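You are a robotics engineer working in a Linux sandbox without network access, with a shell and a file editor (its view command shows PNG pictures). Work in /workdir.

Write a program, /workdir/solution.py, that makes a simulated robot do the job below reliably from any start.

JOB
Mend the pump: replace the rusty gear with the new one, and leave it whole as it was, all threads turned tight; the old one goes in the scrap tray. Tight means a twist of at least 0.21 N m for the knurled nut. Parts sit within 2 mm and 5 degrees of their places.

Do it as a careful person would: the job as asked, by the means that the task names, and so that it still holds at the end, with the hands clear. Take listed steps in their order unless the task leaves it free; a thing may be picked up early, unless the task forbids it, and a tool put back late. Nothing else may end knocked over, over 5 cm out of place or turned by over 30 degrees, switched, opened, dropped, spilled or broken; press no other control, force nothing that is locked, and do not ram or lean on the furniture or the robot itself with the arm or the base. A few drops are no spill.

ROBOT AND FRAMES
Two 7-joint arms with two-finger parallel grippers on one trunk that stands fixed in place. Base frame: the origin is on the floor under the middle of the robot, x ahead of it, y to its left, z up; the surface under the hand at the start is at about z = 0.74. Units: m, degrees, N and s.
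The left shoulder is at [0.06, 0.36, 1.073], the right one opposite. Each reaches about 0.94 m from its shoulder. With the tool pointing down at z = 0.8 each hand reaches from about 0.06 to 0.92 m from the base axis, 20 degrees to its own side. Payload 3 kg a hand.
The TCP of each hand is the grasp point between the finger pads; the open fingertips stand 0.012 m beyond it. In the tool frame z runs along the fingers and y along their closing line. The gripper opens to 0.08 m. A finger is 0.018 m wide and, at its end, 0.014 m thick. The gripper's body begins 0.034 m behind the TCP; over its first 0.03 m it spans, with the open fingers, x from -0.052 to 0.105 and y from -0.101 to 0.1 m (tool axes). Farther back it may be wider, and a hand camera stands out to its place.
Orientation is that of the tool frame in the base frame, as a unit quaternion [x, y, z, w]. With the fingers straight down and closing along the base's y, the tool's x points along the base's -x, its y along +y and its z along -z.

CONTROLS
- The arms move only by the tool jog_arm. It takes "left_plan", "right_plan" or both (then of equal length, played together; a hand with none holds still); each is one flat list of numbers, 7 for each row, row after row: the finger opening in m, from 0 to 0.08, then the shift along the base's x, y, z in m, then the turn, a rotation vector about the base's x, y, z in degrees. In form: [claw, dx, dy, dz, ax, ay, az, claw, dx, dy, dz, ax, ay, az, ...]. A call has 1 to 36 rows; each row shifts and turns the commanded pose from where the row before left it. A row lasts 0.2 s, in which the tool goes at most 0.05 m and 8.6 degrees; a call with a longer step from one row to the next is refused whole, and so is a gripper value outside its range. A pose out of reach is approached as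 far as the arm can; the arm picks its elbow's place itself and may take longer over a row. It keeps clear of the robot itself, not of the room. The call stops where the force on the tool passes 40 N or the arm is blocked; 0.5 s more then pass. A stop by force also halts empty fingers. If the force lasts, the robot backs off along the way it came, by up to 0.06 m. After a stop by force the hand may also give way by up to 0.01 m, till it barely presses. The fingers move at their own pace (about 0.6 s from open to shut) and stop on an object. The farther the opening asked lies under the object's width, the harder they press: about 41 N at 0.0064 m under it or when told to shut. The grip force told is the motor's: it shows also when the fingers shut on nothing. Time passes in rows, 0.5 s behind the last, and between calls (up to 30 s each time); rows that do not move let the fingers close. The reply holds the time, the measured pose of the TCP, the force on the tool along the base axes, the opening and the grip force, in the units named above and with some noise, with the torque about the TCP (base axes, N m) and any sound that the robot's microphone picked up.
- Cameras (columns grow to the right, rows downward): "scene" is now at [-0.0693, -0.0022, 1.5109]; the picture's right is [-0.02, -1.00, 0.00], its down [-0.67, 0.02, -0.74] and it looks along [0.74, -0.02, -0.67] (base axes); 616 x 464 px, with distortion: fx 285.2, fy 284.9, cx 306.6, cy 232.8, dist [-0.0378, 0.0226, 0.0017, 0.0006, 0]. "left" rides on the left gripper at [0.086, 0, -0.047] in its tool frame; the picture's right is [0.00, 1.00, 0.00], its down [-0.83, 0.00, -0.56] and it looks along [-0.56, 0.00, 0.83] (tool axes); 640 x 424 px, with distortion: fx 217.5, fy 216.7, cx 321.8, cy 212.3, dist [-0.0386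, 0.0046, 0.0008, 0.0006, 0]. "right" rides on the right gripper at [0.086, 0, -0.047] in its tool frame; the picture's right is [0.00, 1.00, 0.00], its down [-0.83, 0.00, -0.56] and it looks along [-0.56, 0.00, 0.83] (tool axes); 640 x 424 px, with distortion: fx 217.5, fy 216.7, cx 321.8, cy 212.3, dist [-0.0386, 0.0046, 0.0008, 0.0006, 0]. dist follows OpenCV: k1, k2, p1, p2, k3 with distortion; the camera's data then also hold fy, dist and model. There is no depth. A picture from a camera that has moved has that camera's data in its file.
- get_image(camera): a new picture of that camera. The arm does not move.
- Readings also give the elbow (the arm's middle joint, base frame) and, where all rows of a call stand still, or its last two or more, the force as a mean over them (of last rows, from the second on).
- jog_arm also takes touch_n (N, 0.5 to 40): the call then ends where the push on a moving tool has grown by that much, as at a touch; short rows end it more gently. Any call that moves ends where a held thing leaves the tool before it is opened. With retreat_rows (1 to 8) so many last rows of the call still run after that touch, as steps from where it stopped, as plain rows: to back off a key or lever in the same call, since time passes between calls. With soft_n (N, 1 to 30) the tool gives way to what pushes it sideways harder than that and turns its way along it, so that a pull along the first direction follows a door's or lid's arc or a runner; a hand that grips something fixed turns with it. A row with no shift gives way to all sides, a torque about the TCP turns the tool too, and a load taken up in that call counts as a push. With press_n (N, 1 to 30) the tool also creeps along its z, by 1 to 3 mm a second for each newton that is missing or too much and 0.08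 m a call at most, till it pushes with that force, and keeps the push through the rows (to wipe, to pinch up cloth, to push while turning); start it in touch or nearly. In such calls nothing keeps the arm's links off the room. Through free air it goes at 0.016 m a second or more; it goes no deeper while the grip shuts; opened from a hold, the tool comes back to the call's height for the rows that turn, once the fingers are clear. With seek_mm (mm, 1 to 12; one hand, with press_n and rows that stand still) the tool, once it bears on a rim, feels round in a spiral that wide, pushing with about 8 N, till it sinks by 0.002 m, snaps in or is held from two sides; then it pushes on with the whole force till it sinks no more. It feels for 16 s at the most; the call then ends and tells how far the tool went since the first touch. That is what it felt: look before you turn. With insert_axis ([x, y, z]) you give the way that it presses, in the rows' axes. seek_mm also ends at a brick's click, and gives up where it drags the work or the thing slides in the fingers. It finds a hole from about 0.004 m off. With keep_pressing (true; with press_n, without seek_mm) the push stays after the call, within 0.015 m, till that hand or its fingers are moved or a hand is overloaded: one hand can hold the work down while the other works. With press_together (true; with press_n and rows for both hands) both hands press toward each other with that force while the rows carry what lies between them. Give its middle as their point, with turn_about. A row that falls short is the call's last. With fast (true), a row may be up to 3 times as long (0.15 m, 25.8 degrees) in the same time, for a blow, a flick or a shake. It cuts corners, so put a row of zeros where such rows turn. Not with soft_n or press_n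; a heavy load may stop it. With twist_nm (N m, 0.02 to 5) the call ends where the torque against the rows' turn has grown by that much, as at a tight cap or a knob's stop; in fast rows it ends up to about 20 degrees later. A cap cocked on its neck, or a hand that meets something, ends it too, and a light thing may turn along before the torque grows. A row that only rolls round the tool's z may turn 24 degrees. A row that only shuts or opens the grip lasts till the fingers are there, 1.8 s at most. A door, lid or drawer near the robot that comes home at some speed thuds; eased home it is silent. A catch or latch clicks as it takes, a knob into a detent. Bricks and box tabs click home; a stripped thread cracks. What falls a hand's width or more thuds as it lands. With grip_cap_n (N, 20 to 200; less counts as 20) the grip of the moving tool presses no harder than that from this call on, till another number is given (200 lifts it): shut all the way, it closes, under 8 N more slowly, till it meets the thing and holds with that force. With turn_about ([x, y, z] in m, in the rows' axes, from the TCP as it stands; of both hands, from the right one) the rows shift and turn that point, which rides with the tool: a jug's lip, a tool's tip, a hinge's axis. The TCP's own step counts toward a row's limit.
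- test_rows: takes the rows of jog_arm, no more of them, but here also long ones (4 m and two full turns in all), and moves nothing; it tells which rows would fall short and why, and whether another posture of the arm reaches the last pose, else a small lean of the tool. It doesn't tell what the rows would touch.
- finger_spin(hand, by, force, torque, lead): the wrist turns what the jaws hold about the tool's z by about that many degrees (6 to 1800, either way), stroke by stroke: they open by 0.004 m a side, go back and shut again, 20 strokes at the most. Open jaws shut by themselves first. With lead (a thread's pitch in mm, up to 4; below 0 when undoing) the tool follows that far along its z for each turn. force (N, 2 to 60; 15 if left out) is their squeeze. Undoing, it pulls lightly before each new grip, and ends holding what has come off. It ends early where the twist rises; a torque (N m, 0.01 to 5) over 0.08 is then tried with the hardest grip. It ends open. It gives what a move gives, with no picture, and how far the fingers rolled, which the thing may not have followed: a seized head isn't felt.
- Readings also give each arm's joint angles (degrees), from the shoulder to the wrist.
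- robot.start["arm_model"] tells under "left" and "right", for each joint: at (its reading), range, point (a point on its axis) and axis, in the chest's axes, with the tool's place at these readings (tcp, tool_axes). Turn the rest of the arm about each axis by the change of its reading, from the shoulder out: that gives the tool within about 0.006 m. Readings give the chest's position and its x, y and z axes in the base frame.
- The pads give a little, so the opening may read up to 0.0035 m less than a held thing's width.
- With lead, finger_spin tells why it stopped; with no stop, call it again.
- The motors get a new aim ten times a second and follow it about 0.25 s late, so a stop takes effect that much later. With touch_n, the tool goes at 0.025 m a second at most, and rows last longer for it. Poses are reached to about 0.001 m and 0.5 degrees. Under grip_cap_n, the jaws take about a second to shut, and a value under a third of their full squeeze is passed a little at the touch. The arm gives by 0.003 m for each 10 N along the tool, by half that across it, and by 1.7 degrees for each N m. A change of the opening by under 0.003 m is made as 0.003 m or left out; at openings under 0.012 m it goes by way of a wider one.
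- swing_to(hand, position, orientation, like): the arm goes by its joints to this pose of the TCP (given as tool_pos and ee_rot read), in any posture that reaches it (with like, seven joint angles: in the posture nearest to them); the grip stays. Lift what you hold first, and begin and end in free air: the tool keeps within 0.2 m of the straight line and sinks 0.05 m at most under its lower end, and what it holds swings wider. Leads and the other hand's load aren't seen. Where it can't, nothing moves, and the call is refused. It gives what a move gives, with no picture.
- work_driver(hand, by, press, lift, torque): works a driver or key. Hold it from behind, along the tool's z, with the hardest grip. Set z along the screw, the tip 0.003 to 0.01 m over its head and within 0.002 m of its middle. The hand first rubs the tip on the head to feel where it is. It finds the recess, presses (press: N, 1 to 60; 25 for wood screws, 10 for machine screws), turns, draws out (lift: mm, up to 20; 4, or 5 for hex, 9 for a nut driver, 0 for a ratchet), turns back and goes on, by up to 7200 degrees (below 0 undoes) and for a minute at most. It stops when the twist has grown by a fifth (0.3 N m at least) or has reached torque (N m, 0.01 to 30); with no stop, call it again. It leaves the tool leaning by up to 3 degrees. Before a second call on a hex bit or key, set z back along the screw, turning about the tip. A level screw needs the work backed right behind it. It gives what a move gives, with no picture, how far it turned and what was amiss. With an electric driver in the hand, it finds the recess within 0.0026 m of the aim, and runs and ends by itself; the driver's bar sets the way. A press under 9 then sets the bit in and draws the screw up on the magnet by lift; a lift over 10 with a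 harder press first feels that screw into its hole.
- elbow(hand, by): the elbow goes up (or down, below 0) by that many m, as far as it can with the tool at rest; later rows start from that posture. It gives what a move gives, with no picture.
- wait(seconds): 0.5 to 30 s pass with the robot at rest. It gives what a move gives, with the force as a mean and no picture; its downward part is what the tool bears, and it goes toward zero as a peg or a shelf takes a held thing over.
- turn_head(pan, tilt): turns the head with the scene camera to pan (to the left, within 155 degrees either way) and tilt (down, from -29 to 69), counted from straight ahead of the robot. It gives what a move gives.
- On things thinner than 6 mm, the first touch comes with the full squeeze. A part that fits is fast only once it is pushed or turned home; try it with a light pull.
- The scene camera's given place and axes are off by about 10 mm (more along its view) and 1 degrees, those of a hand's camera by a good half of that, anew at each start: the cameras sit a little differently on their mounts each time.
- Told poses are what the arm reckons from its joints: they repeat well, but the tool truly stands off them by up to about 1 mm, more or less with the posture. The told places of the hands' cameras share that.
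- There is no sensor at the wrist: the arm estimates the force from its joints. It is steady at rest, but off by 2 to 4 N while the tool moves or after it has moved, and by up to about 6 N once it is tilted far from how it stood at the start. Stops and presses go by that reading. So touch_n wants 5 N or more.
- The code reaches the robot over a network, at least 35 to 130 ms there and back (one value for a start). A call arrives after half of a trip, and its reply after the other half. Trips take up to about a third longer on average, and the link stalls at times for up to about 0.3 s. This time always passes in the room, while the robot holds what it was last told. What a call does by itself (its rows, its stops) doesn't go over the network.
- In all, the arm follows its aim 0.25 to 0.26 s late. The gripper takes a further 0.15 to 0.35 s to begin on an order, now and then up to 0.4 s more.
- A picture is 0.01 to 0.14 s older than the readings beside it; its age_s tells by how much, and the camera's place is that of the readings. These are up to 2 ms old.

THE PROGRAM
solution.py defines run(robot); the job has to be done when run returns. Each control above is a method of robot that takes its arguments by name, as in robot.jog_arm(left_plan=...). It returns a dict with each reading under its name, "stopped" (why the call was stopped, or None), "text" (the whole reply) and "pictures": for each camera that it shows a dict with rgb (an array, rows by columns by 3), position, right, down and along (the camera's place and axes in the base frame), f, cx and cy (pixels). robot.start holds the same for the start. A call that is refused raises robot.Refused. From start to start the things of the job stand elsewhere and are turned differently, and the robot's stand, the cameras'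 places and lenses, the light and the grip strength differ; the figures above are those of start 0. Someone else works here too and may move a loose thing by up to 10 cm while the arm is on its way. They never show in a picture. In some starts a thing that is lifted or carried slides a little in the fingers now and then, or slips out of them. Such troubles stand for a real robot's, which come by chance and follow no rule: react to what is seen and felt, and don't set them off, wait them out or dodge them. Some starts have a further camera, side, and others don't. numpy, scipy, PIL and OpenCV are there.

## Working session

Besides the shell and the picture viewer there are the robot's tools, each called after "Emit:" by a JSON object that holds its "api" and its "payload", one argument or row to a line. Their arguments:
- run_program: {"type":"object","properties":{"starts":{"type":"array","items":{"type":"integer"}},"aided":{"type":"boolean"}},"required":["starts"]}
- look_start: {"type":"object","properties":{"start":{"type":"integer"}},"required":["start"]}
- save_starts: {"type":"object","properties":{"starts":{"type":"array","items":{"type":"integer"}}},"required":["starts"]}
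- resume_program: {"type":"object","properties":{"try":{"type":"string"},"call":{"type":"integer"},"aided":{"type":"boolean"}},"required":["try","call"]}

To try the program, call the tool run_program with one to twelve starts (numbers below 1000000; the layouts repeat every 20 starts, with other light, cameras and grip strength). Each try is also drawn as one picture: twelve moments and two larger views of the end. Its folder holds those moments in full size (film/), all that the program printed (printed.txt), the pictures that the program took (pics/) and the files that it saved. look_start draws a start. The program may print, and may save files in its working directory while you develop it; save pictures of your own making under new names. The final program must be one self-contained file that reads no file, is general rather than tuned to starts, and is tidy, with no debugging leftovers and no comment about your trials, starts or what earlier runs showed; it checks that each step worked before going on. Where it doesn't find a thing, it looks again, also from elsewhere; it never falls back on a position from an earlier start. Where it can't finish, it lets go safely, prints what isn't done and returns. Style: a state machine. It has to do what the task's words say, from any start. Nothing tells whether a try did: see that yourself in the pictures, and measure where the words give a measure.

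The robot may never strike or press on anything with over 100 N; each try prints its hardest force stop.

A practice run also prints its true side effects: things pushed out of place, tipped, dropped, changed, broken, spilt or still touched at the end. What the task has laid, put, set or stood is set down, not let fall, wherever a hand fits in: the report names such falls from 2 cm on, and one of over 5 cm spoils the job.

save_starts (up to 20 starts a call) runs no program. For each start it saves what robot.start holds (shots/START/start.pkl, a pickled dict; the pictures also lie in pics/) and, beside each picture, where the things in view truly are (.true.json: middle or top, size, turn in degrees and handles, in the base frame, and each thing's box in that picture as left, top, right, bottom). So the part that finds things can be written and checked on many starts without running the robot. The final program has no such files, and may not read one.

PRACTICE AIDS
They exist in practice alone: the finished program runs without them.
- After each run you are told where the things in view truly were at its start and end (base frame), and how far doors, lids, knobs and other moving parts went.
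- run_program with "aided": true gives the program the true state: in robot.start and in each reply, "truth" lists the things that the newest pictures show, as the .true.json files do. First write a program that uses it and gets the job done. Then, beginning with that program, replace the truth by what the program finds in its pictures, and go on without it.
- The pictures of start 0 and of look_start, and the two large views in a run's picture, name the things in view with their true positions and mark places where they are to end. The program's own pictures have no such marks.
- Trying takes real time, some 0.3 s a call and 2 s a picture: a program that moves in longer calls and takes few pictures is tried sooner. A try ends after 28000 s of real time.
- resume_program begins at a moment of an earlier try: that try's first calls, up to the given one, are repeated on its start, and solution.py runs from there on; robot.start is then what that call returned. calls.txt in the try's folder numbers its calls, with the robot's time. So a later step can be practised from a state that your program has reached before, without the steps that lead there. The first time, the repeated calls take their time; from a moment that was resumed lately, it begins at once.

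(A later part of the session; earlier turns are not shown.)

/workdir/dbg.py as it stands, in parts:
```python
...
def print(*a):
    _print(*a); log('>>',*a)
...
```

View /workdir/runs/042_start215/film.png

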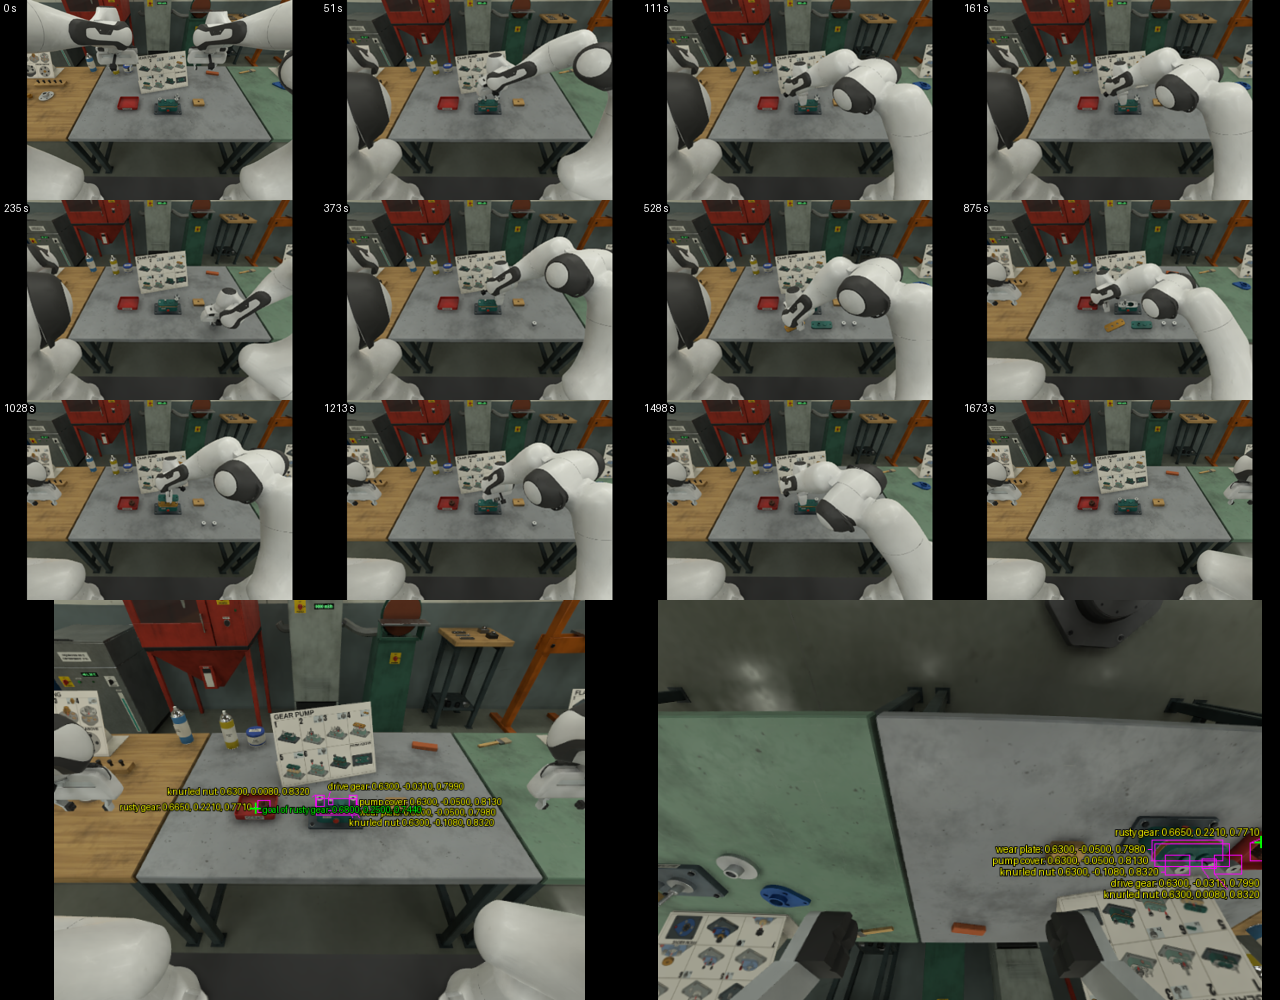

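```bash
cd /workdir; cat lg.sh; ls runs/042_start215; grep -n -i 'force' runs/042_start215/calls.txt | head; head -5 runs/042_start215/calls.txt | cut -c1-400
```

```text
#!/bin/bash
# lg.sh run pattern n [all]
f=$(ls -d runs/$1*|head -1)/log.txt
awk -v p="$2" '$0~p{f=1} f' $f | if [ -z "$4" ]; then grep -v ' jog \| pic '; else grep -v ' pic '; fi | sed 's/real.*call/call/; s/the force on the tool changed by as much.*/TOUCH/; s/stopped in row/row/; s/(right hand): //; s/  */ /g' | cut -c1-220 | head -$3
calls.txt
film
film.png
pics
printed.txt
solution.py
1 0.1 s get_image
2 0.2 s get_image
3 0.3 s get_image
4 0.4 s get_image
5 8.2 s jog_arm
```

```bash
cd /workdir && awk '$2>470 && $2<640' runs/042_start215/calls.txt | tr '\n' ';' ; ls runs/042_start215/pics | head -150 | tr '\n' ' '; ls runs/042_start215/film; ls src; cat runs/042_start215/printed.txt
```

```text
207 472.9 s jog_arm;208 473.0 s get_image;209 474.8 s jog_arm;210 476.4 s jog_arm;211 481.5 s jog_arm;212 481.6 s get_image;213 486.5 s jog_arm;214 486.5 s get_image;215 491.9 s jog_arm;216 491.9 s get_image;217 496.9 s jog_arm;218 497.0 s get_image;219 497.7 s test_rows;220 500.0 s jog_arm;221 500.0 s get_image;222 501.2 s jog_arm;223 503.6 s jog_arm;224 504.5 s jog_arm;225 505.3 s jog_arm;226 506.1 s jog_arm;227 506.9 s jog_arm;228 507.7 s jog_arm;229 509.4 s jog_arm;230 512.4 s jog_arm;231 516.9 s jog_arm;232 517.0 s get_image;233 519.2 s jog_arm;234 522.8 s jog_arm;235 522.9 s get_image;236 524.8 s jog_arm;237 526.2 s jog_arm;238 527.6 s jog_arm;239 532.3 s jog_arm;240 532.3 s get_image;241 537.2 s jog_arm;242 537.3 s get_image;243 544.7 s jog_arm;244 549.8 s jog_arm;245 549.8 s get_image;246 556.8 s jog_arm;247 556.8 s get_image;248 565.0 s jog_arm;249 566.8 s jog_arm;250 572.7 s swing_to;251 580.5 s jog_arm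;252 580.6 s get_image;253 584.7 s jog_arm;254 584.8 s get_image;255 594.3 s jog_arm;256 594.4 s test_rows;257 601.0 s jog_arm;258 602.0 s jog_arm;259 602.1 s get_image;260 603.2 s jog_arm;261 607.0 s jog_arm;262 608.0 s jog_arm;263 608.8 s jog_arm;264 610.9 s jog_arm;265 614.4 s jog_arm;266 623.1 s jog_arm;267 624.9 s jog_arm;268 625.0 s get_image;269 628.7 s jog_arm;270 633.6 s jog_arm;271 633.7 s get_image;272 636.2 s jog_arm;273 637.5 s jog_arm;000_left.json 000_left.png 000_right.json 000_right.png 000_scene.json 000_scene.png 001_right.json 001_right.png 002_left.json 002_left.png 003_right.json 003_right.png 004_left.json 004_left.png 008_left.json 008_left.png 011_left.json 011_left.png 014_left.json 014_left.png 016_left.json 016_left.png 022_right.json 022_right.png 024_right.json 024_right.png 027_right.json 027_right.png 029_right.json 029_right.png 032_right.json 032_right.png 034_right.json 034_right.png 038_right.json 038_right.png 041_right.json 041_right.png 044_right.json 044_right.png 120_right.json 120_right.png 124_right.json 124_right.png 128_right.json 128_right.png 133_right.json 133_right.png 137_right.json 137_right.png 139_right.json 139_right.png 142_right.json 142_right.png 209_right.json 209_right.png 212_right.json 212_right.png 217_right.json 217_right.png 223_right.json 223_right.png 225_right.json 225_right.png 228_right.json 228_right.png 231_right.json 231_right.png 242_right.json 242_right.png 246_right.json 246_right.png 250_right.json 250_right.png 252_right.json 252_right.png 254_right.json 254_right.png 256_right.json 256_right.png 260_right.json 260_right.png 271_right.json 271_right.png 274_right.json 274_right.png 280_right.json 280_right.png 282_right.json 282_right.png 285_left.json 285_left.png 288_left.json 288_left.png 293_left.json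 293_left.png 295_left.json 295_left.png 301_right.json 301_right.png 310_right.json 310_right.png 314_right.json 314_right.png 320_left.json 320_left.png 322_left.json 322_left.png 325_left.json 325_left.png 327_left.json 327_left.png 329_left.json 329_left.png 331_left.json 331_left.png 334_right.json 334_right.png 337_right.json 337_right.png 343_right.json 343_right.png 345_right.json 345_right.png 348_right.json 348_right.png 350_right.json 350_right.png 353_right.json 353_right.png 367_right.json 367_right.png 370_right.json 370_right.png 375_right.json 375_right.png 377_right.json 377_right.png 380_right.json 380_right.png 394_right.json 394_right.png 396_right.json 396_right.png 399_right.json 399_right.png 410_right.json 410_right.png 419_right.json 419_right.png 00_0s.png
01_51s.png
02_111s.png
03_161s.png
04_235s.png
05_373s.png
06_528s.png
07_875s.png
08_1028s.png
09_1213s.png
10_1498s.png
11_1673s.png
0_head.py
a_geom.py
b_models.py
c_fit.py
d_table.py
e_things.py
f_hand.py
g_bench.py
h_worker.py
i_job.py
The right hand takes the shaft-side nut to the table.
The right hand takes the far nut to the table.
The right hand takes the cover to the table.
The right hand takes the wear plate to the table.
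Trouble in RELEASE: the right hand stopped in row 2 (right hand): the force on the tool passed its limit at 58 N (the readings are from after the stop); the commanded pose is now the measured one
The right hand takes the rusty gear to the tray.
The right hand takes the new gear to the table.
The right hand takes the new gear to its seat.
Trouble in LIFT: the right hand stopped in row 6 (right hand): the held thing left the tool; the commanded pose is now the measured one
The right hand takes the new gear to its seat.
The right hand takes the wear plate to its seat.
The right hand takes the cover to its seat.
The right hand takes the far nut to its seat.
The right hand takes the shaft-side nut to its seat.
Done: the new gear is in, the pump is whole and tight, the rusty gear is in the tray.
```

```bash
cd /workdir && sed -n 1,2000p src/i_job.py
```

```text
# ----------------------------------------------------------------------------
# The job, as a state machine
# ----------------------------------------------------------------------------

MOST_TROUBLES, MOST_ERRANDS = 18, 32     # a search in vain counts as four troubles
PRESS = 4 * MM              # how far the arm, which is springy, is sent into what it draws along
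LAG = 0.022                 # how far a hand goes on before it tells that its load has slipped out
# Twists (N m) at which a nut is snug, is stiff while it is run down fast, and is firmly tight.
SNUG, STIFF, FIRM = 0.25, 0.5, 0.7
# How a part is moved aside, try after try: along the tool's x and y (mm), and a gear's turn.
NUDGES = ((0, 0, 0), (0, 0, 0), (0.8, 0, 5), (-0.8, 0, -5), (0, 0.7, 10), (0, -0.7, -10),
          (1.6, 0, 0), (-1.6, 0, 0))


class State(Enum):
    FIND_PUMP = auto()
    SURVEY = auto()
    CHOOSE = auto()
    LOCATE = auto()
    PLAN = auto()
    DRAG = auto()
    GRASP = auto()
    UNSCREW = auto()
    LIFT = auto()
    CARRY = auto()
    LOWER = auto()
    SCREW = auto()
    TIGHTEN = auto()
    RELEASE = auto()
    RECOVER = auto()
    PUT_DOWN = auto()
    CLEAR = auto()
    END = auto()


class Goal(Enum):
    SEAT = "its seat"
    TRAY = "the tray"
    TABLE = "the table"


class Job(Worker):
    """Each state is the method of its name, which returns the next state.

    An errand takes one part to one goal: CHOOSE, LOCATE, PLAN, GRASP, (UNSCREW,) LIFT, CARRY,
    LOWER, (SCREW, TIGHTEN,) RELEASE, LOCATE. Trouble in any state leads to RECOVER.
    """

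    def __init__(self, robot):
        super().__init__(robot)
        self.refusal = robot.Refused
        self.troubles = self.errands = self.misses = 0
        self.seen = set()               # the things that were found since anything was touched
        self.part = self.goal = self.grasp_used = self.target = None
        self.points, self.tilt = [], 0  # where and how the part may be set down
        self.blocked = []               # the tool poses that the fingers could not get to
        self.giving_up_load = False

    def run(self):
        state = State.FIND_PUMP
        while state is not State.END:
            try:
                state = getattr(self, state.name.lower())()
            except (Trouble, ValueError, self.refusal) as trouble:
                print(f"Trouble in {state.name}: {trouble}")
                self.troubles += 4 if state is State.LOCATE else 1
                if state is State.CLEAR:
                    state = State.END
                else:
                    state = State.CLEAR if self.troubles > MOST_TROUBLES + 2 else State.RECOVER
        self.report()

    def report(self):
        if not self.surveyed:
            print("Not done: the pump could not be measured, and nothing was touched.")
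            return
        undone = [part.name for part in self.bench.parts if not self.bench.is_done(part)]
        if undone:
            print("Not done: not in place, or not tight:", ", ".join(undone))
        else:
            print("Done: the new gear is in, the pump is whole and tight, the rusty gear is in the tray.")

    # Getting to know the bench

    def find_pump(self):
        for view in self.first_views():
            pump = spot_pump(view)
            if pump is not None:
                self.hands.sort(
                    key=lambda hand: norm(pump[:3, 3] - hand.shoulder) + 0.04 * (hand.name == "left"))
                self.bench = Bench(pump)
                set_grey(view, pump)
                self.bench.table.add(view, self.bench.solids())
                return State.SURVEY
        return State.CLEAR

    def survey(self):
        views, bench = self.measure(), self.bench
        for view in views:
            bench.table.add(view, bench.solids())
        for thing in (bench.tray, bench.block):
            for point in bench.leads(thing, views)[:3]:
                pose, likeness = bench.identify(thing, nearest_views(views, point), point)
                if likeness > LIKELY:
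                    bench.note(thing, pose)
                    break
        bench.table = TableMap(bench.pump[:3, 3])
        for view in views:
            bench.table.add(view, bench.solids())
        self.find(bench.new, bench.leads(bench.new, views)[:3])
        self.surveyed = True
        return State.CHOOSE

    def choose(self):
        """Takes the first part that isn't where it belongs, or what has to come off before it."""
        bench = self.bench
        undone = [part for part in bench.parts if not bench.is_done(part)]
        if not undone or self.errands >= MOST_ERRANDS:
            return State.CLEAR
        part = undone[0]
        covered = part not in bench.nuts and (part is not bench.rusty or bench.is_in_the_way(part))
        later = bench.parts[bench.parts.index(part) + 1:] if covered else []
        over = [other for other in later if bench.is_in_the_way(other)]
        if over:
            self.part, self.goal = over[-1], Goal.TABLE
        else:
            self.part, self.goal = part, Goal.TRAY if part is bench.rusty else Goal.SEAT
        return State.LOCATE if self.unseen() else State.PLAN

    def unseen(self):
        """What the errand needs and has not been seen since anything was touched."""
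        needed = [self.bench.tray, self.part] if self.goal is Goal.TRAY else [self.part]
        return [thing for thing in needed if thing not in self.seen]

    def locate(self):
        for thing in self.unseen():
            self.find(thing, [] if thing.pose is None else [thing.middle])
            self.seen.add(thing)
        return State.CHOOSE

    # Planning an errand

    def choices(self, grip):
        """The sets of poses that the part may be taken to with a grip, the best set first."""
        part = self.part
        if self.goal is Goal.SEAT:
            return [part.alike(part.entry)] if part.may_enter(grip) else []
        poses = [pose for pose in part.set_poses(self.tilt, grip)
                 if norm(lean_of(pose @ inverse(grip))) < MOST_LEAN]
        return ([shift(*point) @ pose for pose in poses] for point in self.points)

    def landing(self, hand, tool, grip, obstacles):
        """The pose to take the part to from a tool pose, or None."""
        part, parking = self.part, self.goal is Goal.TABLE

        def drawback(pose):
            if parking and self.tilt:
                # A part that is left lying points the way from which it is best set upright.
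                return abs(wrapped(bearing(pose[:3, 2]) - self.hands[0].mid_yaw(pose[:3, 3])))
            yaw = hand.yaw_of(pose @ inverse(grip))
            screwing = self.goal is Goal.SEAT and part in self.bench.nuts
            return -yaw if screwing else abs(yaw - hand.yaw_of(tool))

        for poses in self.choices(grip):
            for pose in sorted(poses, key=drawback):
                if hand.fits(pose @ inverse(grip), self.grasp_used.opening, obstacles):
                    if not parking or self.bench.are_free(carry(pose, part.shape.skin), obstacles).all():
                        return pose
        return None

    def stages(self, obstacles):
        """The goal, and then ways to bring the part into a better position on the table."""
        bench, part = self.bench, self.part
        tilt_now = tilt_of(part.pose)
        tilts = sorted(tilt for tilt in part.rests + part.steps if tilt < tilt_now + 15)
        if self.goal is Goal.SEAT:
            yield Goal.SEAT, [], 0
        if self.goal is Goal.TRAY:
            yield from ((Goal.TRAY, bench.in_tray(), tilt) for tilt in tilts)
        points = [] if self.goal is Goal.TABLE else bench.parking(part, self.hands)
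        points = points or bench.parking(part, self.hands[:1])
        for tilt in tilts:
            if tilt:
                points = sorted(points, key=lambda point: -min(obstacles.room_at(point[None])[0], 0.12))
            if tilt > tilt_now - 10:
                points = [point for point in points if norm((point - part.middle)[:2]) > 0.05]
            yield Goal.TABLE, points, tilt

    def plan(self):
        """Finds a hand and a grasp that take the part to its goal, or a stage nearer to it."""
        part = self.part
        before, after, grasps = self.bench.obstacles(), self.bench.obstacles(part), {}
        for hand in self.hands:
            def cost(grasp):
                roll = hand.yaw_of(part.pose @ grasp.tool) - hand.yaw_of(hand.aim)
                return grasp.drawback + abs(roll) / 20

            grasps[hand] = [grasp for grasp in sorted(part.grasps(), key=cost)
                            if not self.is_blocked(part.pose @ grasp.tool)
                            and hand.fits(part.pose @ grasp.tool, grasp.opening, before)]
        self.errands += 1
        for self.goal, self.points, self.tilt in list(self.stages(after)):
            for hand in self.hands:
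                for self.grasp_used in grasps[hand]:
                    if self.will_do(hand, after):
                        print(f"The {hand.name} hand takes the {part.name} to {self.goal.value}.")
                        return State.GRASP
        return State.DRAG

    def is_blocked(self, tool):
        """Whether the fingers met something when they last came down in about these places."""
        return any(distance(tool, other) < 8 * MM and abs(tool[:3, 1] @ other[:3, 1]) > 0.93
                   for other in self.blocked)

    def will_do(self, hand, obstacles):
        pick = self.part.pose @ self.grasp_used.tool
        self.target = self.landing(hand, pick, inverse(self.grasp_used.tool), obstacles)
        if self.target is None:
            return False
        self.take_over(hand)
        return hand.can_pass(pick, self.target @ self.grasp_used.tool)

    def drag(self):
        """Draws a part that cannot be taken as it lies toward free table, under the fingertips."""
        self.part.in_doubt = True
        hand, tool, way = self.bench.drag_for(self.part, self.hands)
        print(f"The {hand.name} hand draws the {self.part.name} clear.")
        self.grasp_used = Grasp(inverse(self.part.pose) @ tool, width=0, slack=0, drawback=0)
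        self.take_over(hand)
        self.travel(self.above(tool))
        self.seen.clear()
        hand.set_fingers(0.0)
        if hand.move(shift(z=-8 * MM) @ tool, step=0.003, touch_n=6):
            raise Trouble(f"the fingertips do not meet the {self.part.name}")
        pressing = shift(z=-PRESS) @ hand.pose
        hand.move(pressing, step=0.001)
        hand.move(shift(*way) @ pressing, step=0.003, touch_n=20)
        self.part.pose = shift(*at_height((hand.pose - pressing)[:3, 3], 0)) @ self.part.pose
        self.blocked = []
        return State.RELEASE

    # Taking, carrying and putting

    def grasp(self):
        hand, part, grasp = self.hand, self.part, self.grasp_used
        hand.claw = grasp.opening
        self.travel(self.above(part.pose @ grasp.tool))
        self.seen.clear()
        if not self.bench.confirm(part, self.look()):
            print(f"The {part.name} is no longer where it was.")
            self.errands -= 0.5
            return State.LOCATE
        if part in self.bench.nuts and part.on_pump:
            part.pose = part.upright_on_stud()
        tool = part.pose @ grasp.tool
        hand.go(raised_to(tool, hand.aim[2, 3]))
        if not hand.move(tool, step=0.004, touch_n=8) and distance(hand.pose, tool) > 2.5 * MM:
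            self.blocked.append(tool)
            raise Trouble(f"the fingers met something on the way to the {part.name}")
        self.blocked = []
        hand.go(tool)
        hand.settle()
        self.close_on_part()
        if part in self.bench.nuts and part.on_pump:
            return State.SCREW if self.goal is Goal.SEAT and not part.jammed else State.UNSCREW
        miss = (inverse(hand.pose) @ tool)[:3, 3]
        hand.load, hand.grip = part, shift(x=miss[0], z=miss[2]) @ inverse(grasp.tool)
        return State.LIFT

    def close_on_part(self):
        self.hand.set_fingers(self.grasp_used.width - 0.5 * MM, 0.0)
        if not -4.5 * MM < self.hand.gap - self.grasp_used.width < 2.5 * MM:
            raise Trouble(f"the fingers shut to {self.hand.gap / MM:.1f} mm on the {self.part.name}")

    def check_hold(self):
        if self.hand.gap < self.grasp_used.width - 6 * MM:
            raise Trouble(f"the {self.part.name} slipped out of the fingers")

    def lift(self):
        self.misses = 0
        if self.goal is Goal.TRAY:
            self.points = self.bench.in_tray(reserve=True)
        self.hand.go(self.above(self.hand.aim), step=0.008)
        self.check_hold()
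        return State.CARRY

    def tool_at_goal(self):
        """The tool pose in which the load gets to its goal, a little aside after a miss."""
        hand, planned = self.hand, inverse(self.grasp_used.tool)
        as_planned = distance(hand.grip, planned) < 1.5 * MM and twist_between(hand.grip, planned) < 2
        landing = self.landing(hand, hand.aim, hand.grip, self.bench.obstacles(self.part))
        if landing is not None:
            self.target = landing
        elif self.goal is not Goal.TABLE or self.giving_up_load or not as_planned:
            raise Trouble(f"the {self.part.name} cannot be put in {self.goal.value} as it is held")
        x, y, spin = NUDGES[self.misses]
        tool = self.target @ turn(z=spin * (self.part is self.bench.new)) @ inverse(hand.grip)
        return level_with(tool @ shift(x * MM, y * MM), tool[2, 3])

    def carry(self):
        bench = self.bench
        over_rim = shift(z=0.026 if self.goal is Goal.TRAY else 0)
        self.travel(self.above(over_rim @ self.above(self.tool_at_goal())))
        self.check_hold()
        view, likeness = self.look_at_load()
        if likeness < (LIKELY if self.goal is Goal.SEAT else HINT):
            raise Trouble(f"the {self.part.name} does not show in the fingers")
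        if self.goal is Goal.SEAT and self.part is bench.new:
            bench.read_teeth(view, [(GEAR, bench.new.pose)])
        if self.goal is Goal.TRAY and not bench.confirm(bench.tray, view):
            raise Trouble("the tray is no longer where it was")
        return State.LOWER

    def lower(self):
        """Lowers the load till it touches, and looks whether it is then where it should be."""
        hand, part = self.hand, self.part
        tool = self.tool_at_goal()
        self.travel(self.above(tool))
        if self.goal is Goal.SEAT:
            hand.settle()
        hand.move(shift(z=-2 * MM) @ tool, step=0.002, touch_n=6)
        if self.goal is Goal.SEAT and part not in self.bench.nuts:
            while (hand.pose - tool)[2, 3] > 1.5 * MM and hand.seek():
                self.check_hold()
        self.check_hold()
        grip = hand.grip
        self.look_at_load()
        miss = (part.pose - self.target)[:3, 3]
        if self.goal is not Goal.SEAT:
            return State.RELEASE if miss[2] < 4 * MM else self.try_again(3)
        if distance(grip, hand.grip) > 5 * MM or norm(miss[:2]) > 3.5 * MM or miss[2] > 4 * MM:
            return self.try_again(len(NUDGES))
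        if part in self.bench.nuts:
            part.pose = self.target
            return State.SCREW
        return State.RELEASE

    def try_again(self, tries):
        """Lifts a load that has not got to its place, for another try."""
        self.misses += 1
        if self.misses == tries:
            raise Trouble(f"the {self.part.name} does not get to {self.goal.value}")
        print(f"The {self.part.name} has not got to {self.goal.value}; trying again.")
        self.hand.go(self.above(self.hand.aim), step=0.008)
        return State.CARRY

    def release(self):
        hand = self.hand
        hand.let_go(self.grasp_used.opening)
        self.giving_up_load = False
        hand.go(self.above(hand.aim, gap=OPEN), step=0.015)
        hand.claw = OPEN
        return State.LOCATE

    # The nuts

    def nut_grip(self, yaw):
        """The tool pose on the nut's head at a yaw."""
        return stance(self.part.pose[:3, 3] + self.grasp_used.tool[2, 3] * UP, yaw)

    def stroke_ends(self):
        """The least and the greatest yaw at which the fingers have room to open round the nut."""
        hand, obstacles = self.hand, self.bench.obstacles(self.part)
        head = self.part.seat[:3, 3] + self.grasp_used.tool[2, 3] * UP
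        yaws = [yaw for yaw in hand.yaws(head, 5)
                if obstacles.leave_room(hand.parts(stance(head, yaw), self.grasp_used.opening))]
        if len(yaws) < 20:
            raise Trouble(f"there is no room to turn the {self.part.name}")
        return yaws[0], yaws[-1]

    def wind(self, yaw, swing, **stops):
        """Turns the gripped nut round its stud till the tool has a yaw, going along with the thread.

        Returns whether it got there without a stop.
        """
        hand, nut = self.hand, self.part
        start, stud = hand.yaw_of(hand.aim), shift(*nut.seat[:3, 3])

        def screwed(pose, by):
            rise = max(by / 360 * PITCH, min((nut.seat - nut.pose)[2, 3], 0))
            return stud @ shift(z=rise) @ turn(z=by) @ inverse(stud) @ pose

        shares = [*eased(abs(yaw - start) / swing), 1]
        free = hand.follow([screwed(hand.aim, share * (yaw - start)) for share in shares], **stops)
        nut.pose = screwed(nut.pose, hand.yaw_of(hand.aim) - start)
        return free

    def regrip(self, yaw):
        """Takes the nut anew at a yaw.

        Beside the drive shaft the fingers open only a little; they go back above it.
        """
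        hand, grasp, over = self.hand, self.grasp_used, shift(z=14 * MM)
        roomy = self.bench.obstacles(self.part).leave_room(hand.parts(hand.aim, grasp.opening))
        hand.let_go(grasp.opening if roomy else grasp.width + 4 * MM)
        hand.go(over @ self.nut_grip(hand.yaw_of(hand.aim)), step=0.015)
        hand.claw = grasp.opening
        hand.go(over @ self.nut_grip(yaw), self.nut_grip(yaw), step=0.015, swing=22)
        hand.settle()
        self.close_on_part()

    def comes_off(self):
        """Pulls lightly at the gripped nut."""
        hand = self.hand
        start = hand.aim
        hand.move(shift(z=7 * MM) @ start, step=0.0015, touch_n=8)
        if hand.pose[2, 3] > start[2, 3] + 3.5 * MM:
            return True
        hand.move(start)
        return False

    def unscrew(self):
        hand, nut = self.hand, self.part
        least, greatest = self.stroke_ends()
        nut.tight = False
        for _ in range(14):
            if not self.wind(greatest, swing=22):
                raise Trouble(f"the {nut.name} does not turn")
            if (nut.pose - nut.entry)[2, 3] > -1.5 * PITCH and self.comes_off():
                hand.load, hand.grip = nut, inverse(self.grasp_used.tool)
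                nut.jammed = False
                return State.LIFT
            nut.pose = shift(z=min((nut.entry - nut.pose)[2, 3], 0)) @ nut.pose
            self.regrip(least)
        raise Trouble(f"the {nut.name} does not come off")

    def screw(self):
        """Runs the nut down, slowly over the first and the last turns, till it is snug."""
        nut = self.part
        least, greatest = self.stroke_ends()
        nut.pose, early_stops = nut.upright_on_stud(), 0
        for _ in range(14):
            if self.hand.load is None and (nut.pose - nut.seat)[2, 3] > 1.7 * PITCH:
                stopped = not self.wind(least, swing=22, twist_nm=STIFF)
            else:
                stopped = not self.wind(least, swing=7, twist_nm=SNUG)
            if self.hand.load is not None and self.comes_off():
                return self.try_again(len(NUDGES))
            self.regrip(greatest)
            if stopped and (nut.pose - nut.seat)[2, 3] < 1.5 * PITCH:
                return State.TIGHTEN
            early_stops += stopped
            if early_stops > 3:
                break
        nut.jammed = True
        raise Trouble(f"the {nut.name} does not run down")

    def tighten(self):
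        """Turns the nut firmly against its seat, till three times running it holds against a new grip.

        The twist is only estimated and drifts as the arm moves, so a stop counts only if it is prompt.
        """
        hand, greatest, held = self.hand, self.stroke_ends()[1], 0
        for _ in range(18):
            self.wind(greatest - 60, swing=2, twist_nm=FIRM)
            self.regrip(greatest)
            start = hand.yaw_of(hand.pose)
            self.wind(greatest - 20, swing=2, twist_nm=SNUG)
            held = held + 1 if start - hand.yaw_of(hand.pose) < 5 else 0
            if held == 3:
                self.part.tight = True
                return State.RELEASE
            self.regrip(greatest)
        raise Trouble(f"the {self.part.name} does not get tight")

    # When things go wrong, and at the end

    def recover(self):
        hand, bench = self.hand, self.bench
        self.seen.clear()
        hand.aim = hand.pose
        if hand.load is not None:
            self.part.pose = hand.pose @ hand.grip
            if hand.gap < self.grasp_used.width - 6 * MM:
                # A slip is told late, so the part has come down some way back.
                back = at_height((hand.came_from - hand.pose)[:3, 3], 0)
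                self.part.pose = shift(*back * LAG / max(norm(back), LAG)) @ self.part.pose
                hand.load, below = None, bench.levels_at(self.part.middle, self.part)[0]
                self.part.pose = level_with(self.part.pose, min(below[2], self.part.pose[2, 3]))
            elif self.giving_up_load or self.troubles >= MOST_TROUBLES:
                return State.PUT_DOWN
            else:
                points = bench.parking(self.part, [hand, self.hands[0]]) + bench.parking(self.part, [hand])
                self.points = [point for point in points if norm((point - self.part.middle)[:2]) > 0.04]
                self.giving_up_load, self.goal = True, Goal.TABLE
                self.tilt = min(self.part.rests, key=lambda tilt: abs(tilt - tilt_of(self.part.pose)))
                return State.LIFT
        if self.troubles >= MOST_TROUBLES:
            return State.CLEAR
        if not self.surveyed:
            return State.FIND_PUMP
        return State.RELEASE if hand.claw < OPEN else State.CHOOSE

    def put_down(self):
        """Sets the load on a free spot by touch alone, or where it is if the hand cannot leave."""
        hand = self.hand
        try:
            for point in self.bench.parking(self.part, [hand])[:1]:
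                self.travel(self.above(shift(*at_height(point - self.part.middle, 0)) @ hand.aim))
        except Trouble as trouble:
            print(f"Trouble in PUT_DOWN: {trouble}")
        hand.move(placed(hand.aim, at_height(hand.aim[:3, 3], self.bench.table.z)), step=0.003, touch_n=6)
        self.part.pose = hand.pose @ hand.grip
        return State.RELEASE

    def clear(self):
        if self.hand.claw == 0:
            self.hand.set_fingers(self.grasp_used.opening)
        self.take_over(None)
        return State.END


def run(robot):
    Job(robot).run()
```

```bash
cd /workdir && python3 - <<'P'
from PIL import Image
import json
d='runs/042_start215/'
names=['pics/231_right','pics/242_right','pics/246_right','pics/250_right','pics/252_right']
W=Image.new('RGB',(1280,424*3))
for i,n in enumerate(names):
    W.paste(Image.open(d+n+'.png'),((i%2)*640,(i//2)*424))
    j=json.load(open(d+n+'.json')); print(n,{k:j[k] for k in j if k in('position','along','right','time')})
im=Image.open(d+'film/06_528s.png'); print(im.size)
W.paste(im.crop((150,150,470,362)).resize((640,424)),(640,848))
W.save('/tmp/m215.png')
P
sed -n 1,400p src/f_hand.py
```

```text
pics/231_right {'position': [0.6302, -0.1375, 0.8936], 'right': [-1.0, -0.0033, -0.0008], 'along': [-0.0013, 0.5632, -0.8263]}
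pics/242_right {'position': [0.4832, -0.225, 0.8338], 'right': [-1.0, -0.0035, -0.001], 'along': [-0.0012, 0.5633, -0.8262]}
pics/246_right {'position': [0.4833, -0.2251, 0.8051], 'right': [-1.0, -0.0036, -0.0004], 'along': [-0.0017, 0.5633, -0.8263]}
pics/250_right {'position': [0.5284, -0.1261, 0.8799], 'right': [0.3579, -0.9338, 0.0007], 'along': [-0.5254, -0.202, -0.8265]}
pics/252_right {'position': [0.4968, -0.224, 0.8799], 'right': [-0.9889, -0.1487, 0.0029], 'along': [-0.0859, 0.5555, -0.8271]}
(640, 400)
# ----------------------------------------------------------------------------
# A hand
# ----------------------------------------------------------------------------

OPEN = 0.08
SWING = 7.2     # degrees a row
MOST_LEAN = 58


class Trouble(Exception):
    """A step did not go as it should."""


class OutOfReach(Trouble):
    """The arm did not get to where it was sent."""


def eased(length):
    """The shares of a way, row by row, that is `length` rows long at full pace."""
    count = 1
    while True:
        pace = np.minimum(np.minimum(np.arange(count) + 1, count - np.arange(count)), 3) / 3
        if pace.sum() >= length:
            return np.cumsum(pace) / pace.sum()
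        count += 1


class Hand:
    """An arm with its gripper and camera.

    `aim` is where the tool was last sent, `came_from` where it set out from, and `offset` how far
    it stands off the pose that it tells.
    """

    def __init__(self, robot, name):
        self.robot, self.name, self.readings = robot, name, robot.start
        model = robot.start["arm_model"][name]
        self.shoulder = robot.start["chest position"] + np.dot(model["point"][0], robot.start["chest axes"])
        rolls = -np.dot(model["axis"][6], model["tool_axes"][2]) * np.array(model["range"][6])
        self.mid_roll, self.roll_span = rolls.mean(), np.ptp(rolls) / 2 - 9
        self.mount = Mount(inverse(self.told) @ camera_pose(self.picture()))
        self.aim, self.offset, self.claw = self.told, np.zeros(3), OPEN
        self.came_from = self.aim
        self.load = self.grip = None

    def reading(self, key):
        return self.readings[f"{self.name}_{key}"]

    @property
    def gap(self):
        return self.reading("finger_gap")

    @property
    def told(self):
        T = shift(*self.reading("tool_pos"))
        T[:3, :3] = Rotation.from_quat(self.reading("ee_rot")).as_matrix()
        return T

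    @property
    def pose(self):
        return shift(*self.offset) @ self.told

    def correct(self, error, views):
        """Takes note that the tool truly stands, and stood in the views, so much farther on."""
        self.offset, self.aim = self.offset + error, shift(*error) @ self.aim
        for view in views:
            view.tool = shift(*error) @ view.tool

    def picture(self):
        return self.robot.get_image(camera=self.name)["pictures"][self.name]

    def look(self):
        return View(self.picture(), self.mount, self.pose[:3, 3], self.gap)

    # What the arm can do

    def mid_yaw(self, position):
        return bearing(position - self.shoulder) + self.mid_roll

    def yaws(self, position, step):
        """The yaws that the wrist can take at a position."""
        count = round(2 * self.roll_span / step) + 1
        return self.mid_yaw(position) + np.linspace(1 - self.roll_span, self.roll_span - 1, count)

    def yaw_of(self, tool):
        """The yaw of a tool pose, counted the way the wrist has to roll to it."""
        middle = self.mid_yaw(tool[:3, 3])
        return middle + wrapped(bearing(-(turn(*-lean_of(tool)) @ tool)[:3, 0]) - middle)

    def wrist(self, tool):
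        along = tool[:3, 2]
        back = tool[:3, 3] - 0.21 * along
        inward = self.shoulder - back
        inward -= along * (inward @ along)
        return back + 0.088 * inward / norm(inward)

    def reaches(self, tool):
        lean = norm(lean_of(tool))
        return (lean < MOST_LEAN and 0.27 < norm(self.wrist(tool) - self.shoulder) < 0.705
                and abs(self.yaw_of(tool) - self.mid_yaw(tool[:3, 3])) < self.roll_span - lean / 2)

    def parts(self, tool, gap):
        """The hand's solids at a pose, each with the room that it needs at its sides."""
        return [(PALM, tool, 6 * MM), *[(*finger, 3 * MM) for finger in fingers(tool, gap)],
                (WRIST, shift(*self.wrist(tool)), 0)]

    def fits(self, tool, gap, obstacles, margin=0.0):
        """Whether the hand can be at a pose with an opening."""
        return self.reaches(tool) and obstacles.leave_room(self.parts(tool, gap), margin)

    def way(self, start, end, step=0.04, swing=SWING):
        """The poses, row by row, of a straight move."""
        a, b = (np.r_[T[:3, 3], self.yaw_of(T), lean_of(T)] for T in (start, end))
        length = max(norm((b - a)[:3]) / step, norm((b - a)[3:]) / swing)
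        return [stance(c[:3], c[3], c[4:]) for c in a + np.outer(eased(length), b - a)]

    def path(self, poses, **pace):
        """The poses, row by row, from the aim through these, with a rest at each."""
        return [pose for start, end in zip([self.aim, *poses], poses)
                for pose in (*self.way(start, end, **pace), end)]

    def rows(self, path):
        return [[self.claw, *(b - a)[:3, 3], *rotation_vector(b @ inverse(a))]
                for a, b in zip([self.aim, *path], path)]

    def plan(self, rows):
        return {f"{self.name}_plan": [float(number) for row in rows for number in row]}

    def can_pass(self, *poses):
        rows = self.rows(self.path(poses, step=1.0, swing=100.0))
        return "fall short" not in self.robot.test_rows(**self.plan(rows))["text"]

    # Moves

    def jog(self, rows, **stops):
        """Plays rows. Returns whether they ran to their end, and not to one of the stops."""
        self.came_from = self.pose
        for k in range(0, len(rows), 36):
            self.readings = self.robot.jog_arm(**self.plan(rows[k:k + 36]), **stops)
            why = self.readings["stopped"]
            if why:
                self.aim = self.pose
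                if "asked" in why or ("touch_n" in stops and "force" in why):
                    return False
                raise Trouble(f"the {self.name} hand {why}")
        return True

    def follow(self, path, **stops):
        rows, self.aim = self.rows(path), path[-1]
        return self.jog(rows, **stops)

    def move(self, *poses, step=0.04, swing=SWING, **stops):
        """Leads the tool through the poses. Returns whether it got there without a stop."""
        return self.follow(self.path(poses, step=step, swing=swing), **stops)

    def go_along(self, path):
        """Follows a path through free air, and makes sure of being at its end."""
        end = path[-1]
        for _ in range(2):
            self.follow(path)
            if distance(self.pose, end) < 2.5 * MM and twist_between(self.pose, end) < 1.2:
                return
            self.aim = self.pose
            if distance(self.pose, end) > 0.015:
                break
            path = self.path([end], step=0.015)
        raise OutOfReach(f"the {self.name} hand does not get where it is sent")

    @property
    def is_wound_up(self):
        """Whether the upper arm has rolled so far that joints may come to their ends."""
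        return abs(self.reading("joint angles")[2]) > 60

    def unwind(self, tool):
        """Swings the arm to a pose in free air, in the posture that it had at first."""
        self.readings = self.robot.swing_to(
            hand=self.name, position=tool[:3, 3].tolist(),
            orientation=Rotation.from_matrix(tool[:3, :3]).as_quat().tolist(),
            like=[float(angle) for angle in self.robot.start[f"{self.name}_joint angles"]])
        self.aim = self.pose

    def go(self, *poses, **pace):
        self.go_along(self.path(poses, **pace))

    def settle(self):
        """Takes up the last bit by which the arm misses its aim."""
        for _ in range(4):
            miss = (self.pose - self.aim)[:3, 3]
            if norm(miss[:2]) < 0.4 * MM and abs(miss[2]) < 0.8 * MM:
                break
            self.jog([[self.claw, *-0.7 * miss, 0, 0, 0]])

    def seek(self):
        """Presses the load down and feels round for its hole. Returns whether it sank."""
        height = self.pose[2, 3]
        still = [[self.claw] + [0] * 6] * 2
        self.readings = self.robot.jog_arm(
            **self.plan(still), press_n=12, seek_mm=3, insert_axis=[0, 0, -1])
        self.aim = self.pose
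        return self.pose[2, 3] < height - 1.5 * MM

    def set_fingers(self, *openings):
        """Takes the fingers through the openings; a jolt on the way is no reason to give up."""
        self.claw, rows = openings[-1], [[opening] + [0] * 6 for opening in openings]
        try:
            self.jog(rows)
        except Trouble:
            self.jog(rows)

    def let_go(self, opening):
        """Takes the push off what is held, and opens."""
        self.load = None
        if distance(self.pose, self.aim) > 0.7 * MM:
            self.move(self.pose)
        self.set_fingers(opening)
```

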